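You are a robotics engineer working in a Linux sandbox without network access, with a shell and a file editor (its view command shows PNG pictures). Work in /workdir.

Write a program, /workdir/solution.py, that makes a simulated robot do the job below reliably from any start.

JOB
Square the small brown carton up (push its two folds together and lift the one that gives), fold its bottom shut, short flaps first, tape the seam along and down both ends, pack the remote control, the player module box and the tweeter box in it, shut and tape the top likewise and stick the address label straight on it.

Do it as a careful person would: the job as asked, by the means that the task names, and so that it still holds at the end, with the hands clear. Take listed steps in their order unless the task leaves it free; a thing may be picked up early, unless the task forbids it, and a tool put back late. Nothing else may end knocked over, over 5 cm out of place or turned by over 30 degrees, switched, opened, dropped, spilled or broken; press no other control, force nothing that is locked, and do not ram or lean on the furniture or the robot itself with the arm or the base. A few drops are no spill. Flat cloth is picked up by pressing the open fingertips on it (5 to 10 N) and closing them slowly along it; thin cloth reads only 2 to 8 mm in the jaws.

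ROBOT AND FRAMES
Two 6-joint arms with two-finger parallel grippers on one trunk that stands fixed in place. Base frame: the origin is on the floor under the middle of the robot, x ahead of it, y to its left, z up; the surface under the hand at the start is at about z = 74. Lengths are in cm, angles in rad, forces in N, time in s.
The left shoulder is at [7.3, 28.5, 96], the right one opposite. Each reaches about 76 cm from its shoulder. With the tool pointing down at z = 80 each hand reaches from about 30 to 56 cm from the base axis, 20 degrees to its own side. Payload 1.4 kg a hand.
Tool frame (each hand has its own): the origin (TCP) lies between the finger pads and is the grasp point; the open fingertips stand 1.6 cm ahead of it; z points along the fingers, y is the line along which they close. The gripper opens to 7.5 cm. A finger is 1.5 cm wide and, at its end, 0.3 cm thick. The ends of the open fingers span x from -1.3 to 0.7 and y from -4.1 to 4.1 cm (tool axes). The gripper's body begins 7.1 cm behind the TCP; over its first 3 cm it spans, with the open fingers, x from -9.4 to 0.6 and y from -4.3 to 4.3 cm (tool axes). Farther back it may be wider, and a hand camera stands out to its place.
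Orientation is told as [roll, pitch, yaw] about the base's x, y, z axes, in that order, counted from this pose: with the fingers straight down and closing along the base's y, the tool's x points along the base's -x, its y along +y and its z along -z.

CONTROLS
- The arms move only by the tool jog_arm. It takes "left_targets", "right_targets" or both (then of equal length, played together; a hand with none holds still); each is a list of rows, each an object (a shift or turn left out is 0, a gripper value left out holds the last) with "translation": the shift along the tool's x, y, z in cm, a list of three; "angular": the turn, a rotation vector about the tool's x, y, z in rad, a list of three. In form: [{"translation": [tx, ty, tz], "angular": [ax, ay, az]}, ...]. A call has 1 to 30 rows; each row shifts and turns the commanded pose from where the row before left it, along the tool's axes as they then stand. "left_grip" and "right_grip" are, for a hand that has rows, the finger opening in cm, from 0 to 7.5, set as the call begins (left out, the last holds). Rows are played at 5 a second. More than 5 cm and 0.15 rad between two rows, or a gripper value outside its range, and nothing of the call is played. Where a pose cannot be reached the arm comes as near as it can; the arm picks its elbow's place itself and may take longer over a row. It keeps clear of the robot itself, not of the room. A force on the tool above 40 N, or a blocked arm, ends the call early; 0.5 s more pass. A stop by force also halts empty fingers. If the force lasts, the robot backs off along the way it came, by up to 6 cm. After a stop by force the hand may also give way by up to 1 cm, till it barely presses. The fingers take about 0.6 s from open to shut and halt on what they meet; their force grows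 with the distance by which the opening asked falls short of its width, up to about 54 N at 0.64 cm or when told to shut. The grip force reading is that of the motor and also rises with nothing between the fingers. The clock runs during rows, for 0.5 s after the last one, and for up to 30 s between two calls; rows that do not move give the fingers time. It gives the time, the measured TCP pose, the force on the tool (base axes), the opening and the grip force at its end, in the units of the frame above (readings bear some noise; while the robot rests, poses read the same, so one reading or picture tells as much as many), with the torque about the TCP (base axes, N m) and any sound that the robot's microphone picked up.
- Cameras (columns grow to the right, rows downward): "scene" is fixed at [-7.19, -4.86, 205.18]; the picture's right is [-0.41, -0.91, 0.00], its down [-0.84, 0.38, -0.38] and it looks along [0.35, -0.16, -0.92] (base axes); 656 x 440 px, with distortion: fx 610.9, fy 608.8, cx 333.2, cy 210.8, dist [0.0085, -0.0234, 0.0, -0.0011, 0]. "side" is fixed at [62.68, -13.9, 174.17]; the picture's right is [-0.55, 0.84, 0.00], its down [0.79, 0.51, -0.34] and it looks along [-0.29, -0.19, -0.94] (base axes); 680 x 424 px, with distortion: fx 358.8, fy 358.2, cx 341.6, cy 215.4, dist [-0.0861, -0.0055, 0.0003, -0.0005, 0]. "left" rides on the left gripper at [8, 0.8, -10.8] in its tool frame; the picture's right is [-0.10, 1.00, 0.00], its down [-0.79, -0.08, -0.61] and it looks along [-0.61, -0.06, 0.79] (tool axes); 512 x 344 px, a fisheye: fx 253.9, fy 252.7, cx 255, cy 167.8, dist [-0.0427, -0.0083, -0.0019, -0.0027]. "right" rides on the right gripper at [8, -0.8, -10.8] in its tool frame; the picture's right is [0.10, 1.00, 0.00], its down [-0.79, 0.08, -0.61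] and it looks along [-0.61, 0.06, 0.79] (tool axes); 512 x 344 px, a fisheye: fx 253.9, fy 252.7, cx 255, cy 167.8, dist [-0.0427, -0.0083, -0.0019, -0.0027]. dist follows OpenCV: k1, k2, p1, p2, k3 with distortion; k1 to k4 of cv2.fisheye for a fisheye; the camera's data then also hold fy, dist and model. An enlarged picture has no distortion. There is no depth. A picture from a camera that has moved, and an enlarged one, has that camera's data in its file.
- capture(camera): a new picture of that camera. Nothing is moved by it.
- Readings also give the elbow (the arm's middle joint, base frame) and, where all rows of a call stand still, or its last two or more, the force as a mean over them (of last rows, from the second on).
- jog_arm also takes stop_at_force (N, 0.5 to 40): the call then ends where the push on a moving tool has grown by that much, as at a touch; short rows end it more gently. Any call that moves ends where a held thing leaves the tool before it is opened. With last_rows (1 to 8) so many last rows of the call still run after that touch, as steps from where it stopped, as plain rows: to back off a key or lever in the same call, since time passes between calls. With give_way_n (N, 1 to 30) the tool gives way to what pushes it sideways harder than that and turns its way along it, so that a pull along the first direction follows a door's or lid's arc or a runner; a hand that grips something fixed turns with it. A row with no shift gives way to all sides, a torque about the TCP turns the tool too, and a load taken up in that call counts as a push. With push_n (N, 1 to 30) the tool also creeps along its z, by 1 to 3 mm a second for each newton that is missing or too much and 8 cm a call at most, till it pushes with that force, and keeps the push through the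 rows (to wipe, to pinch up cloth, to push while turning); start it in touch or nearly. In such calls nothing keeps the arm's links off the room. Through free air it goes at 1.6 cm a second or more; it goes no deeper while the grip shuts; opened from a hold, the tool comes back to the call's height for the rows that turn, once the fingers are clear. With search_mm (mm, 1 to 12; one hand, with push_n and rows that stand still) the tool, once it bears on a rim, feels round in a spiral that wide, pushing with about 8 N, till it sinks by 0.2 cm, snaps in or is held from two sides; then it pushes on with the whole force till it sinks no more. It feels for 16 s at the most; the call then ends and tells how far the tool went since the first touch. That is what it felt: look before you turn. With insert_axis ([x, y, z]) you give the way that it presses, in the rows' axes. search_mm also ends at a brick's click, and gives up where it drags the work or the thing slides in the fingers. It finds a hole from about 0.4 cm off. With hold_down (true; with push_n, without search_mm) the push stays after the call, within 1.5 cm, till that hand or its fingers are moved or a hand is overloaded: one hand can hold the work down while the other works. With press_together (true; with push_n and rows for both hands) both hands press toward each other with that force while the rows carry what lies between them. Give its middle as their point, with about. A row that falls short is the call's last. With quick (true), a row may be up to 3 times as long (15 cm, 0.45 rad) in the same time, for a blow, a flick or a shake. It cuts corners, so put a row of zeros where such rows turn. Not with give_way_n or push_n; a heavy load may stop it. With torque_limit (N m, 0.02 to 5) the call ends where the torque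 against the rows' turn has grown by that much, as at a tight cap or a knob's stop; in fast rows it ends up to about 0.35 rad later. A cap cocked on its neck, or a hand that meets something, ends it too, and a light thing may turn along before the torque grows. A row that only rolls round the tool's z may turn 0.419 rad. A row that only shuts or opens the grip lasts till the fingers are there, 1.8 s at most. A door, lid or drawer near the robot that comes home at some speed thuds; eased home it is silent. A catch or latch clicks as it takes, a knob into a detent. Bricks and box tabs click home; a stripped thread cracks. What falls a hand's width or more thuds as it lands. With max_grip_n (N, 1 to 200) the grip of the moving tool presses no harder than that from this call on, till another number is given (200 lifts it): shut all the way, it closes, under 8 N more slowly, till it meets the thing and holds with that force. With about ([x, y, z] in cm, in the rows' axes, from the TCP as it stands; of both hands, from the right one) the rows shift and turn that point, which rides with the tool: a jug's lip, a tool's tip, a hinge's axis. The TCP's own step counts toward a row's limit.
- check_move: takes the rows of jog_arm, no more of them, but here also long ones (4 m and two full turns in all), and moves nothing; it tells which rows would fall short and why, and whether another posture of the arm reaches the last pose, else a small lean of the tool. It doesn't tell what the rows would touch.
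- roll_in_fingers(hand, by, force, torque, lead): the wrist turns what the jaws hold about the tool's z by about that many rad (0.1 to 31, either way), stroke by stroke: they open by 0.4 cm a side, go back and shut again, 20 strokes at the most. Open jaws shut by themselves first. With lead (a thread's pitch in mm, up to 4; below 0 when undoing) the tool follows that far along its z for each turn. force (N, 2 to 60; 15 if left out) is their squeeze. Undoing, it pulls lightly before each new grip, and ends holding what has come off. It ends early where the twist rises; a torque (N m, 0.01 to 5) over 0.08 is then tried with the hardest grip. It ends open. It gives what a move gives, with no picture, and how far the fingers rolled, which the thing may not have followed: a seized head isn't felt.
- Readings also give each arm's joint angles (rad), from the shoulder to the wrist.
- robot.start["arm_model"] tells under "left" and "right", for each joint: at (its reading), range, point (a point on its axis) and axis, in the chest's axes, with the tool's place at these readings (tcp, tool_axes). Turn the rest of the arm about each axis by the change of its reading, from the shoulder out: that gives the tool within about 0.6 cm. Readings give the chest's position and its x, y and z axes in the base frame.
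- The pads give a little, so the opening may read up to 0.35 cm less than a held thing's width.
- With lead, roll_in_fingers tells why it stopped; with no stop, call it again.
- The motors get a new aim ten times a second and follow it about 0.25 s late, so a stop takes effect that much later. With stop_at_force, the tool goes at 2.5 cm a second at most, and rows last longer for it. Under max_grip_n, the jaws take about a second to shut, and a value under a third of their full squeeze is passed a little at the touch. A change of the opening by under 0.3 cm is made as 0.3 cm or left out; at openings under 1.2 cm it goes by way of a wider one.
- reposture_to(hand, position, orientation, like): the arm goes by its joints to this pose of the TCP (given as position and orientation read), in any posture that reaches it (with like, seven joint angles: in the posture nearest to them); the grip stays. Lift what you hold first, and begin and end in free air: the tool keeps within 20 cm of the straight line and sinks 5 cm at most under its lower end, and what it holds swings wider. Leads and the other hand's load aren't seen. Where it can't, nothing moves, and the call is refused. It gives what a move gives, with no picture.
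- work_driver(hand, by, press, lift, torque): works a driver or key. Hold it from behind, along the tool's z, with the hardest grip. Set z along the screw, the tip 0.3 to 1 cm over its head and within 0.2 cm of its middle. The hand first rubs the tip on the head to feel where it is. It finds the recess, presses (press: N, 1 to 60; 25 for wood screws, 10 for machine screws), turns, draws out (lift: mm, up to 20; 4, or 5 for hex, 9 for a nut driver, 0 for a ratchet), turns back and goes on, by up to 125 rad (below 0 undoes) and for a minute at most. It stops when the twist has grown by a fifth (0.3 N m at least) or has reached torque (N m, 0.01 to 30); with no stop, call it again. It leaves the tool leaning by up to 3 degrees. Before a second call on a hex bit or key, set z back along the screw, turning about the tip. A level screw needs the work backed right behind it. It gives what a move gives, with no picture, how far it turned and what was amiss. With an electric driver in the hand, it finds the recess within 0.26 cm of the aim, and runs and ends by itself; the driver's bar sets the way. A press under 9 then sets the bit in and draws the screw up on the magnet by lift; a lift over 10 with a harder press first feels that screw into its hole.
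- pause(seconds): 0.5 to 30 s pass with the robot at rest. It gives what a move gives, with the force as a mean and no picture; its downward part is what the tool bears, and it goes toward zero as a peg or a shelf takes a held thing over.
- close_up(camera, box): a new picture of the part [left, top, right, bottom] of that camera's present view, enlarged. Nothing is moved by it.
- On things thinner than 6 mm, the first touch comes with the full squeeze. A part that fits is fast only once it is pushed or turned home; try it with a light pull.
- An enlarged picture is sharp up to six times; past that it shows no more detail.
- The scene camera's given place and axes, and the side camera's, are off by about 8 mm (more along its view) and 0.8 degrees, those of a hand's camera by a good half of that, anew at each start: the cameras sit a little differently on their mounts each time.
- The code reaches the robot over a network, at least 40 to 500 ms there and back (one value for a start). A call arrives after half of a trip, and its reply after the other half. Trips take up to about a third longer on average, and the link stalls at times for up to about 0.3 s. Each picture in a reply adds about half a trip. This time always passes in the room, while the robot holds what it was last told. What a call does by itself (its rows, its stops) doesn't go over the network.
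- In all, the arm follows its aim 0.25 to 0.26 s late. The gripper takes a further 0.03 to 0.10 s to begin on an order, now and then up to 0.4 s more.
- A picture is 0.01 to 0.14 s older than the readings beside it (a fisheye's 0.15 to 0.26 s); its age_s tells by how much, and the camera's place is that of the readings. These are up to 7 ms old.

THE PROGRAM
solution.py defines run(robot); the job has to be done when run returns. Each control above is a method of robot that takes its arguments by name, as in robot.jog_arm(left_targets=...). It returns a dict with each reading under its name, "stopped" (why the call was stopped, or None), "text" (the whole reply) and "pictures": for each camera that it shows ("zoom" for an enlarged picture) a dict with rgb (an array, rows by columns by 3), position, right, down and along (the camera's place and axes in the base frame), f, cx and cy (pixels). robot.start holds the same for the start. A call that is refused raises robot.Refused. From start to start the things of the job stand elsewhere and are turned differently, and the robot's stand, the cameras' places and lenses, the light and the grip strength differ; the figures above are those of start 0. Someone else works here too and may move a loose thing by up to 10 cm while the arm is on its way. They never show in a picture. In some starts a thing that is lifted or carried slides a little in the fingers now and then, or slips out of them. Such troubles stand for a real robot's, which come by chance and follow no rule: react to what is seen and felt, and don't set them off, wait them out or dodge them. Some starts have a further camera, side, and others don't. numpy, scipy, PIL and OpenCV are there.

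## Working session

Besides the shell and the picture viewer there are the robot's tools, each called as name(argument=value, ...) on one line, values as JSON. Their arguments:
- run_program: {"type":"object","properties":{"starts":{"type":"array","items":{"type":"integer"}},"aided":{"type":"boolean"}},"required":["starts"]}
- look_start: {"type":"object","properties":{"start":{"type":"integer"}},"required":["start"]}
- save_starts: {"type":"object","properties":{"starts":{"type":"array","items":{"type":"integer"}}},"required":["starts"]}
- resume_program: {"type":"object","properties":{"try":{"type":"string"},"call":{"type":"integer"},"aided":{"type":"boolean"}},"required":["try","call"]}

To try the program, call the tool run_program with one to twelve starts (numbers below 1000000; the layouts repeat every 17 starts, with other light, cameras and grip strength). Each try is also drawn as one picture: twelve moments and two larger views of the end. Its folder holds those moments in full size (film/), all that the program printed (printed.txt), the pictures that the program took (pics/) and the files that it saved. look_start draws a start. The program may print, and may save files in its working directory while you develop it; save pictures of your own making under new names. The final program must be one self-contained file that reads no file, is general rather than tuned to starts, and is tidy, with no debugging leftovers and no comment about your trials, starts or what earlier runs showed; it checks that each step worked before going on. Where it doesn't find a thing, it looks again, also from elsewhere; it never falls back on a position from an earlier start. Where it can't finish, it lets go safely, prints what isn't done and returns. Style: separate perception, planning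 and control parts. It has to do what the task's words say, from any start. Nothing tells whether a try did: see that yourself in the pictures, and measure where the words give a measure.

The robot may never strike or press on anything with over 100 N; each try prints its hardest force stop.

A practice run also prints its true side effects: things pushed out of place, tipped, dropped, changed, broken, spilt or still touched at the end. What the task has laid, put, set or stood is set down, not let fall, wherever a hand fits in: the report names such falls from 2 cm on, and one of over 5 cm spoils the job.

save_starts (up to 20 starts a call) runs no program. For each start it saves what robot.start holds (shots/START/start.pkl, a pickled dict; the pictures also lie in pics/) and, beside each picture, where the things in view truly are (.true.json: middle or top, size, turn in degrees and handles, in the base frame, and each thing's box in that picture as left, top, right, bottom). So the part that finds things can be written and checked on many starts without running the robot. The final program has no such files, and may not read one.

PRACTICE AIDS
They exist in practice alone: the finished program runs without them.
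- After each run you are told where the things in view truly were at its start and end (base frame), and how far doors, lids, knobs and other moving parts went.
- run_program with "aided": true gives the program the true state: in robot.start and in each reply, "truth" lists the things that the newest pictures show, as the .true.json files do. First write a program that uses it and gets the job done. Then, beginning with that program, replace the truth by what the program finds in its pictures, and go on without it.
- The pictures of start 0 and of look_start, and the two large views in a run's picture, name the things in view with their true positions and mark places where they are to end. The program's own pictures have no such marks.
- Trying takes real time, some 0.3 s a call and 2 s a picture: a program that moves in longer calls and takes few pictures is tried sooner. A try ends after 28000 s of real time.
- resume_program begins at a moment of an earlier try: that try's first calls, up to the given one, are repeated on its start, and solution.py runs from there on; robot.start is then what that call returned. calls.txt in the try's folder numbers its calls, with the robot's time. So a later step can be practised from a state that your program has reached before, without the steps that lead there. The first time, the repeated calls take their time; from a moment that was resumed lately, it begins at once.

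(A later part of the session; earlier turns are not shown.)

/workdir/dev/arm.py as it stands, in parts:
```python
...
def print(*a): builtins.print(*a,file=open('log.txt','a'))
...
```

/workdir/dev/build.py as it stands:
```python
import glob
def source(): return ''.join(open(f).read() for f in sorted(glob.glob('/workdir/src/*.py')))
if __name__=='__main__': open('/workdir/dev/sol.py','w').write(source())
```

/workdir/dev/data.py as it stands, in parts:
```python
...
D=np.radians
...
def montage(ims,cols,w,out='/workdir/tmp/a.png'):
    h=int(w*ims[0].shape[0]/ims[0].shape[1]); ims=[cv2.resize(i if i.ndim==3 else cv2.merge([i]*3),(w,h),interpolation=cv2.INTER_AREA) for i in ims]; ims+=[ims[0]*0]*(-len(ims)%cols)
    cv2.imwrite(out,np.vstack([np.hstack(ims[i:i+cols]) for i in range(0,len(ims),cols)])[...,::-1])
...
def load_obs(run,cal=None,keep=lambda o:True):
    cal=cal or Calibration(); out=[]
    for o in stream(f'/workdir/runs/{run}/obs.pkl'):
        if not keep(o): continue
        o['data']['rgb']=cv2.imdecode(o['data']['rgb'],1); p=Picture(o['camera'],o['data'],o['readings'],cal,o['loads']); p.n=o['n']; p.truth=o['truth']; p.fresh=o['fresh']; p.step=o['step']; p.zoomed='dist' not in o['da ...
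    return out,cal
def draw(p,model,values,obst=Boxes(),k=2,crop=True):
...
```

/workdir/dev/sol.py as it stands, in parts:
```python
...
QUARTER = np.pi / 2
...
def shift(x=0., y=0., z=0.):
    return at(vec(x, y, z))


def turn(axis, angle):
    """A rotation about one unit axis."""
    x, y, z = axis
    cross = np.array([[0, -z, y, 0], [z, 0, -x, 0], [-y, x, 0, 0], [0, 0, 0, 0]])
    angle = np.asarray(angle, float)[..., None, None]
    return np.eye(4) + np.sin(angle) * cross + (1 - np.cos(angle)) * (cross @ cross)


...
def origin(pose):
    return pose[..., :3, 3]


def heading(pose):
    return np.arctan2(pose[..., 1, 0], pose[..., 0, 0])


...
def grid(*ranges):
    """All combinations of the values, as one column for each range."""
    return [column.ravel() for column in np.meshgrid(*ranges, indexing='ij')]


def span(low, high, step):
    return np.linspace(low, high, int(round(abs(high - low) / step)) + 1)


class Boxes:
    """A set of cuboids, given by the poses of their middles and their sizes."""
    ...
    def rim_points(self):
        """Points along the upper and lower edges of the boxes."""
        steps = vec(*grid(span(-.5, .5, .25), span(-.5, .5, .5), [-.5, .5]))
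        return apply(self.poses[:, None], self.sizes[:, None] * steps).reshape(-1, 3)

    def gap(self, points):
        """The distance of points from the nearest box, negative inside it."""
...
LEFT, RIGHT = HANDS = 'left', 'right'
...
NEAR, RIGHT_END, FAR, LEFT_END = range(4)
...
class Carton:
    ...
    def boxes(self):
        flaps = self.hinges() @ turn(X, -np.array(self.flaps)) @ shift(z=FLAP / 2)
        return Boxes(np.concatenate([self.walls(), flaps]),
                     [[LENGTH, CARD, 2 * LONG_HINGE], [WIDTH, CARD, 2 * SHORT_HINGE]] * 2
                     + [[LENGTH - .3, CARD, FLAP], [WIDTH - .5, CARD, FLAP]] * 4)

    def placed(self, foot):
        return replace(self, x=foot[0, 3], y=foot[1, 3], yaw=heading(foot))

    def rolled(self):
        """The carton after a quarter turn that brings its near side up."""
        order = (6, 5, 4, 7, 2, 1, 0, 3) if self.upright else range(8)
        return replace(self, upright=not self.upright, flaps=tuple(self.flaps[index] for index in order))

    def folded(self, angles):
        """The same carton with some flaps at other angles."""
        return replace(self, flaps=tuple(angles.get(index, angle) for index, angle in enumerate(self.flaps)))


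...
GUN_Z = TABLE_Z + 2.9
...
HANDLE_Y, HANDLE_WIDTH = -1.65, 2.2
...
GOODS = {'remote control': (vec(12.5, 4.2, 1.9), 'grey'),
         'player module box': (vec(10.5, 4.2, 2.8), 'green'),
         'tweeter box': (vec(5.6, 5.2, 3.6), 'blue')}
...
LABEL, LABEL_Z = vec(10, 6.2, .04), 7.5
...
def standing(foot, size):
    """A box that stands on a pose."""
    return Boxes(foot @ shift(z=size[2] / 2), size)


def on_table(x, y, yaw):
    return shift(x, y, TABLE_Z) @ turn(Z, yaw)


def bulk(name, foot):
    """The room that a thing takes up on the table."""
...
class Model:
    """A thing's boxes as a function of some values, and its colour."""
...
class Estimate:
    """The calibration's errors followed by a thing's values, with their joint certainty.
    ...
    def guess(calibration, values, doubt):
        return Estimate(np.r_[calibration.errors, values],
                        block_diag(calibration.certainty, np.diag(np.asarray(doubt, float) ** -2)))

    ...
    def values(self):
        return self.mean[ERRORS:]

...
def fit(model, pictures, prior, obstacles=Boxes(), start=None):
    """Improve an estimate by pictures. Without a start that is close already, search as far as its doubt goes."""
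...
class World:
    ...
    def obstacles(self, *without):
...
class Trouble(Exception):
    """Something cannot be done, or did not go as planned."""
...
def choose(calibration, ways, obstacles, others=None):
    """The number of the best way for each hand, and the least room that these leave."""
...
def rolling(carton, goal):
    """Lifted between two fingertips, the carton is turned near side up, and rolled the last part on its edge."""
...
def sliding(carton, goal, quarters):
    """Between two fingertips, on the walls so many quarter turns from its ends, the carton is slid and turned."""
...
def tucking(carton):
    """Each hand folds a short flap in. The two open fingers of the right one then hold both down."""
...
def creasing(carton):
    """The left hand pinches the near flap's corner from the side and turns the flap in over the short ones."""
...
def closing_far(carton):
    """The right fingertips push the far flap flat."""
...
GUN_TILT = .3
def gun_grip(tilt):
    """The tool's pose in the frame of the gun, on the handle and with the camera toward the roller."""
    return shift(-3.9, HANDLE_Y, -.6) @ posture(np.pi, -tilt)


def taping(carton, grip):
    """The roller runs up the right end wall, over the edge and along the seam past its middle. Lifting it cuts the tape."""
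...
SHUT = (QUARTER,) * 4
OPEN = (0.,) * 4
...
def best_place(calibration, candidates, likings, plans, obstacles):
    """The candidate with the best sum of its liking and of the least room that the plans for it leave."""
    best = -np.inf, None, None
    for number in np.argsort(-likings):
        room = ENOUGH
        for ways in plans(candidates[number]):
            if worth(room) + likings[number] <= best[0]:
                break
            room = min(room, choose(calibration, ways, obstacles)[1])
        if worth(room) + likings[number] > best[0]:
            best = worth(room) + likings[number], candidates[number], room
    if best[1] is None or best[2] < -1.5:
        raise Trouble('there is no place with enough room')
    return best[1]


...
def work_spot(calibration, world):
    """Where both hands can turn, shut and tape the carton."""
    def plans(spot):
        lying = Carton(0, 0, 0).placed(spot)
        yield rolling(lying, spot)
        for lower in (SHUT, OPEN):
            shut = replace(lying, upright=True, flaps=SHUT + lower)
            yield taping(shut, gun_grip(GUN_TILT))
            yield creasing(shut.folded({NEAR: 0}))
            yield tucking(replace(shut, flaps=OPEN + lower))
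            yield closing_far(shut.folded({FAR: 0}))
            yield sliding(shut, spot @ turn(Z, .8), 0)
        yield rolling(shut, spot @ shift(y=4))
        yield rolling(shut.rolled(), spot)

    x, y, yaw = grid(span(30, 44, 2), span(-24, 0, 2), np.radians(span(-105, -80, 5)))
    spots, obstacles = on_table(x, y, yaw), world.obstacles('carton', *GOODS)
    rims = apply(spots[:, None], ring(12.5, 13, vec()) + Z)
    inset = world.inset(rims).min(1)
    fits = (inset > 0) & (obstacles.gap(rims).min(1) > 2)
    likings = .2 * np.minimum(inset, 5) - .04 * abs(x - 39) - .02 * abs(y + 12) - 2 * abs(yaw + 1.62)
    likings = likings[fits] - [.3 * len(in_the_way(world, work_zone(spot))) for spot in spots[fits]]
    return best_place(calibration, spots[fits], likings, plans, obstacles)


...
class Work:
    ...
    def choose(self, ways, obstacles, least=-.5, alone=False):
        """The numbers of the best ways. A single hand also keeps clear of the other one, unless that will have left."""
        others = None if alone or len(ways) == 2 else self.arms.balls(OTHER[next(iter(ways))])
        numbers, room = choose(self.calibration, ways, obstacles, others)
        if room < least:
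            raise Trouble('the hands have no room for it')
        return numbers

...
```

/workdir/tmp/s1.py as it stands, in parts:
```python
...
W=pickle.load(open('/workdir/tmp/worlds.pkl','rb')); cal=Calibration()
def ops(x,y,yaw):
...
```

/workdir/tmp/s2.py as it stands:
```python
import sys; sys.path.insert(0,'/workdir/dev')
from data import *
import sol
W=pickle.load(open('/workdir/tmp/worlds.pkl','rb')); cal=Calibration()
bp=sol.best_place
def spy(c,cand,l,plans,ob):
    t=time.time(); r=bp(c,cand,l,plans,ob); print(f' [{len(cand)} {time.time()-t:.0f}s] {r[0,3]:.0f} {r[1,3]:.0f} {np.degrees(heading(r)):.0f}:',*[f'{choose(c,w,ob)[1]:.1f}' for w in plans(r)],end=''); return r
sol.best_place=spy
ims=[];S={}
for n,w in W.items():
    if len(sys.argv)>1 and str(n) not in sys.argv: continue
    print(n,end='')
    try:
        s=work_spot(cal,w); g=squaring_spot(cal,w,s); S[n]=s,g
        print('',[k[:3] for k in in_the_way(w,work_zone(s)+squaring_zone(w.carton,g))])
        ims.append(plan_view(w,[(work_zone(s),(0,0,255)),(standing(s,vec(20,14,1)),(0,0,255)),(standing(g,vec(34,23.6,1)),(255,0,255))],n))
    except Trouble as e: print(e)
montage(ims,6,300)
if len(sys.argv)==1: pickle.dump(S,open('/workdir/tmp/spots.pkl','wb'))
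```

```bash
cd /workdir && cat > tmp/s3.py <<'E'
import sys; sys.path.insert(0,'/workdir/tmp')
from s1 import *
w=W[int(sys.argv[1])]; ob=w.obstacles('carton',*GOODS); first=True
print({k:(origin(v)[:2].round().tolist(),round(np.degrees(heading(v)))) for k,v in w.places.items()},w.carton.x,w.carton.y,np.degrees(w.carton.yaw))
for cx,cy in((32,-6),(32,-10),(32,-14),(34,-16),(32,-18)):
    for yaw in(-80,-90,-100):
        o={k:v for k,v in ops(cx,cy,D(yaw)).items() if k[:2]!='sl' and k[:3]!='tp0'}
        if first: print(' '*11,*[k.rjust(5) for k in o]); first=False
        print(f'{cx:2} {cy:3} {yaw:4}',*[f'{choose(cal,f(),ob)[1]:5.1f}' for f in o.values()])
E
python3 tmp/s3.py 15
```

```text
{'leaflet': ([25.0, -51.0], -139), 'tape gun': ([-6.0, -53.0], -11), 'label': ([50.0, -11.0], -52), 'remote control': ([37.0, -14.0], -46), 'player module box': ([30.0, -4.0], -137), 'tweeter box': ([42.0, -5.0], -125)} 20.84156398013429 -30.918071667569656 -127.00000000000001
            tuckB creaB  farB presB  tp3B tuckT creaT  farT presT  tp3T roll1 roll2 roll3    sq  bend
32  -6  -80   2.6   3.0   2.4   3.0   3.0   2.7   1.3   2.4   3.0   2.4  -2.7  -1.3  -1.9   0.7  -0.8
32  -6  -90   2.6   1.7   2.4   3.0   3.0   2.6   0.5   2.8   3.0   2.7   0.9  -0.3   0.1   3.0   0.0
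32  -6 -100   2.6  -3.5   3.0   3.0   3.0   2.6  -3.5   3.0   3.0   2.8  -0.6  -1.5  -1.7   2.4  -3.4
32 -10  -80   2.6   3.0   2.3   3.0   3.0   2.7   2.3   2.4   3.0   2.1  -1.8   0.1  -1.8   2.8   1.1
32 -10  -90   2.6   3.0   2.4   3.0   3.0   2.6   3.0   3.0   3.0   1.7   1.2   1.1   0.1   3.0   0.8
32 -10 -100   2.5   0.8   3.0   3.0   3.0   2.6   0.8   3.0   3.0   2.6   0.0   0.8  -1.4   3.0  -0.0
32 -14  -80   2.6   3.0   2.5   3.0   3.0   2.7   2.3   2.4   3.0   2.0   0.3   0.8  -1.3   3.0   2.1
32 -14  -90   2.6   3.0   2.4   3.0   3.0   2.6   3.0   3.0   3.0   1.6   0.6   0.7   0.1   3.0   2.9
32 -14 -100   2.5   2.4   2.4   3.0   3.0   2.6   2.4   3.0   3.0   1.5   0.4  -0.1  -1.8   2.9   3.0
34 -16  -80   2.6   3.0   2.4   3.0   3.0   2.5   3.0   2.4   3.0   2.5  -0.8   1.0   0.7   3.0   2.9
34 -16  -90   2.6   3.0   2.3   3.0   3.0   2.6   3.0   3.0   3.0   1.9  -0.3   0.6   0.7   3.0   3.0
34 -16 -100   2.5   2.8   2.4   3.0   3.0   2.6   2.8   3.0   3.0   1.6  -2.0  -1.0  -1.3   3.0   3.0
32 -18  -80   2.6   3.0   2.5   3.0   3.0   2.7   2.3   2.4   3.0   2.8   1.1   0.8  -1.3   3.0   3.0
32 -18  -90   2.6   3.0   2.2   3.0   3.0   2.6   3.0   3.0   3.0   1.6   0.1  -0.4  -0.7   3.0   2.9
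32 -18 -100   2.5   3.0   2.4   3.0   3.0   2.6   3.0   3.0   3.0   1.4  -0.1  -2.4  -2.8   2.1   3.0
```

```bash
cd /workdir && python3 - <<'E'
import sys; sys.path.insert(0,'/workdir/dev'); from ed import *
cut('d3','''        yield rolling(lying, spot)''','''    x, y, yaw = grid(span(30''','''        upended = replace(lying, upright=True, flaps=SHUT + OPEN)
        yield rolling(upended, spot @ shift(y=3))
        yield rolling(lying, spot)
        yield rolling(upended.rolled().placed(spot @ shift(y=3)), spot)
        for shut in (replace(upended, flaps=SHUT + SHUT), upended):
            yield taping(shut, gun_grip(GUN_TILT))
            yield creasing(shut.folded({NEAR: 0}))
            yield tucking(shut.folded(dict(enumerate(OPEN))))
            yield closing_far(shut.folded({FAR: 0}))
            yield sliding(shut, spot @ turn(Z, .8), 0)

''')
sub('d3',"raise Trouble('there is no place with enough room')","raise Trouble(f'there is no place with enough room {best[2]} {len(likings)}')")
E
python3 dev/build.py && python3 tmp/s2.py 15 6 5 7; python3 - <<'E'
import sys; sys.path.insert(0,'/workdir/dev')
from data import *
W=pickle.load(open('/workdir/tmp/worlds.pkl','rb'))
for n,w in W.items(): print(n,{k[:3]:round(float(bulk(k,p).gap(w.carton.boxes().rim_points()).min()),1) for k,p in w.places.items() if k not in GOODS},end=' ')
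E
```

```text
5 [227 15s] 38 -4 -95: 1.1 1.8 2.1 3.0 2.1 2.5 3.0 1.9 3.0 1.2 2.5 3.0 3.0 [93 0s] 34 -9 -115: 2.9 3.0 3.0 ['rem', 'twe']
6 [110 1s] 38 -22 -95: 2.8 2.5 2.8 2.7 3.0 2.5 3.0 3.0 3.0 3.0 2.5 3.0 3.0there is no place with enough room -5.9992264319192685 143
7 [133 6s] 32 -12 -90: 0.8 1.5 1.6 1.6 3.0 2.6 3.0 2.4 3.0 3.0 2.6 3.0 3.0 [99 0s] 30 -18 -90: 2.3 3.0 3.0 ['rem', 'twe']
15 [49 3s] 30 -6 -90: -0.6 -0.7 -0.4 2.5 1.5 2.7 3.0 1.4 3.0 2.1 2.6 3.0 1.2 [72 1s] 30 -14 -90: 1.7 3.0 1.9 ['rem', 'pla', 'twe']
0 {'lea': 10.7, 'tap': 3.9, 'lab': 19.9} 1 {'lea': 15.5, 'tap': 16.7, 'lab': 12.4} 2 {'lea': 16.9, 'tap': 11.0, 'lab': 19.6} 3 {'lea': 11.9, 'tap': 13.4, 'lab': 13.5} 4 {'lea': 3.6, 'tap': 9.4, 'lab': 13.9} 5 {'lea': 4.5, 'tap': 16.5, 'lab': 20.6} 6 {'lea': 1.2, 'tap': 10.4, 'lab': 4.0} 7 {'lea': 11.3, 'tap': 3.2, 'lab': 13.3} 8 {'lea': 2.4, 'tap': 1.8, 'lab': 10.1} 9 {'lea': 11.0, 'tap': 14.8, 'lab': 17.5} 10 {'lea': 9.6, 'tap': 8.5, 'lab': 19.0} 11 {'lea': 10.1, 'tap': 10.0, 'lab': 17.5} 12 {'lea': 2.6, 'tap': 6.7, 'lab': 6.6} 13 {'lea': 0.6, 'tap': 4.7, 'lab': 15.6} 14 {'lea': 5.0, 'tap': 8.3, 'lab': 17.2} 15 {'lea': 2.1, 'tap': 4.2, 'lab': 9.8} 16 {'lea': 1.6, 'tap': 5.4, 'lab': 14.0} 
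```

```bash
cd /workdir && cat > tmp/g3.py <<'E'
import sys; sys.path.insert(0,'/workdir/dev')
from data import *
def gun(P,hz=-.6,hx=-8.7,hy=HANDLE_Y,ux=3.65,uy=.9,uz=2.5):
    return Boxes(P@shift(ux,uy,uz)@turn(Z,np.arange(6)*np.pi/6),[[7.3,1.96,.1]]*6)+Boxes(P@shift(hx,hy,hz),[13.3,2.1,2.8])
ims=[]
for n in (0,7,2,49,23,33):
    cal=pickle.load(open(f'/workdir/tmp/cal{n}.pkl','rb')); ps,_=load_obs(f'046_start{n}',cal,lambda o:o['n']>70)
    p=[p for p in ps if p.camera==RIGHT][-1]; t=p.truth['red tape gun']; v=np.r_[t['centre'][:2],D(t['yaw'])]
    m=Model(lambda x,y,a,*r:gun(shift(x,y,GUN_Z)@turn(Z,a),*r),'red')
    e=fit(m,[p],Estimate.guess(cal,v+[1,-1,.1],[1.5,1.5,.12])); ims.append(draw(p,m,e.values))
    f=fit(m,[q for q in ps if q.camera==RIGHT][-2:],Estimate.guess(cal,np.r_[v,-.6,-8.7,-1.65,3.65,.9,2.5],[.05,.05,.005]+[.5]*6))
    print(n,'gun',round(e.support,2),(e.values-v)*[1,1,57],f.values[3:],end=' ')
    p=[p for p in ps if p.camera==LEFT][-4]; t=p.truth['address label']; v=np.r_[t['centre'][:2],D(t['yaw'])+QUARTER]
    m=Model(lambda x,y,a:standing(on_table(x,y,a)@shift(z=LABEL_Z),LABEL),'white')
    e=fit(m,[p],Estimate.guess(cal,v+[1,-1,.1],[1.5,1.5,.12])); ims.append(draw(p,m,e.values,k=4)); print('label',round(e.support,2),(e.values-v)*[1,1,57],t['centre'][2])
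montage(ims,6,280)
E
python3 tmp/g3.py
```

```text
Traceback (most recent call last):
  File "/workdir/tmp/g3.py", line 8, in <module>
    p=[p for p in ps if p.camera==RIGHT][-1]; t=p.truth['red tape gun']; v=np.r_[t['centre'][:2],D(t['yaw'])]
      ~~~~~~~~~~~~~~~~~~~~~~~~~~~~~~~~~~^^^^
IndexError: list index out of range
```

View /workdir/tmp/a.png

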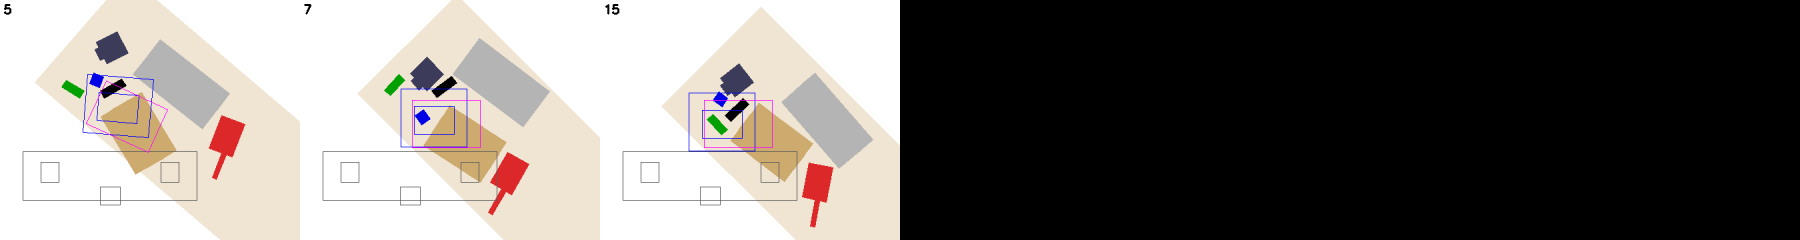

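```bash
cd /workdir && sed -i "s/,lambda o:o\['n'\]>70/,lambda o:o['camera'] in HANDS/" tmp/g3.py && python3 tmp/g3.py
```

```text
0 gun 0.75 [-0.23 -0.11  1.63] [-0.63 -9.18 -2.04  3.59  0.87  2.25] label 0.86 [-0.62  0.92  0.15] 81.5
7 gun 0.82 [ 0.05 -0.32  0.48] [-0.93 -8.96 -1.76  3.84  1.01  2.14] label 0.87 [ 0.09  0.42 -0.36] 81.5
2 gun 0.86 [ 0.09 -0.38  0.59] [-0.68 -8.87 -2.08  3.75  0.7   1.99] label 0.83 [-0.62 -0.46  0.84] 81.5
49 gun 0.73 [-0.12 -0.49  1.97] [-0.27 -8.94 -2.03  3.54  0.73  2.35] label 0.89 [-0.26  0.59 -0.23] 81.5
23 gun 0.81 [-0.15 -0.78  2.37] [-0.34 -8.69 -2.09  4.03  0.78  2.47] label 0.87 [-0.08  0.69 -0.12] 81.5
33 gun 0.81 [-0.25 -0.24  0.94] [-0.49 -9.04 -1.97  3.65  0.79  2.17] label 0.87 [ 0.13  0.44 -0.12] 81.5
```

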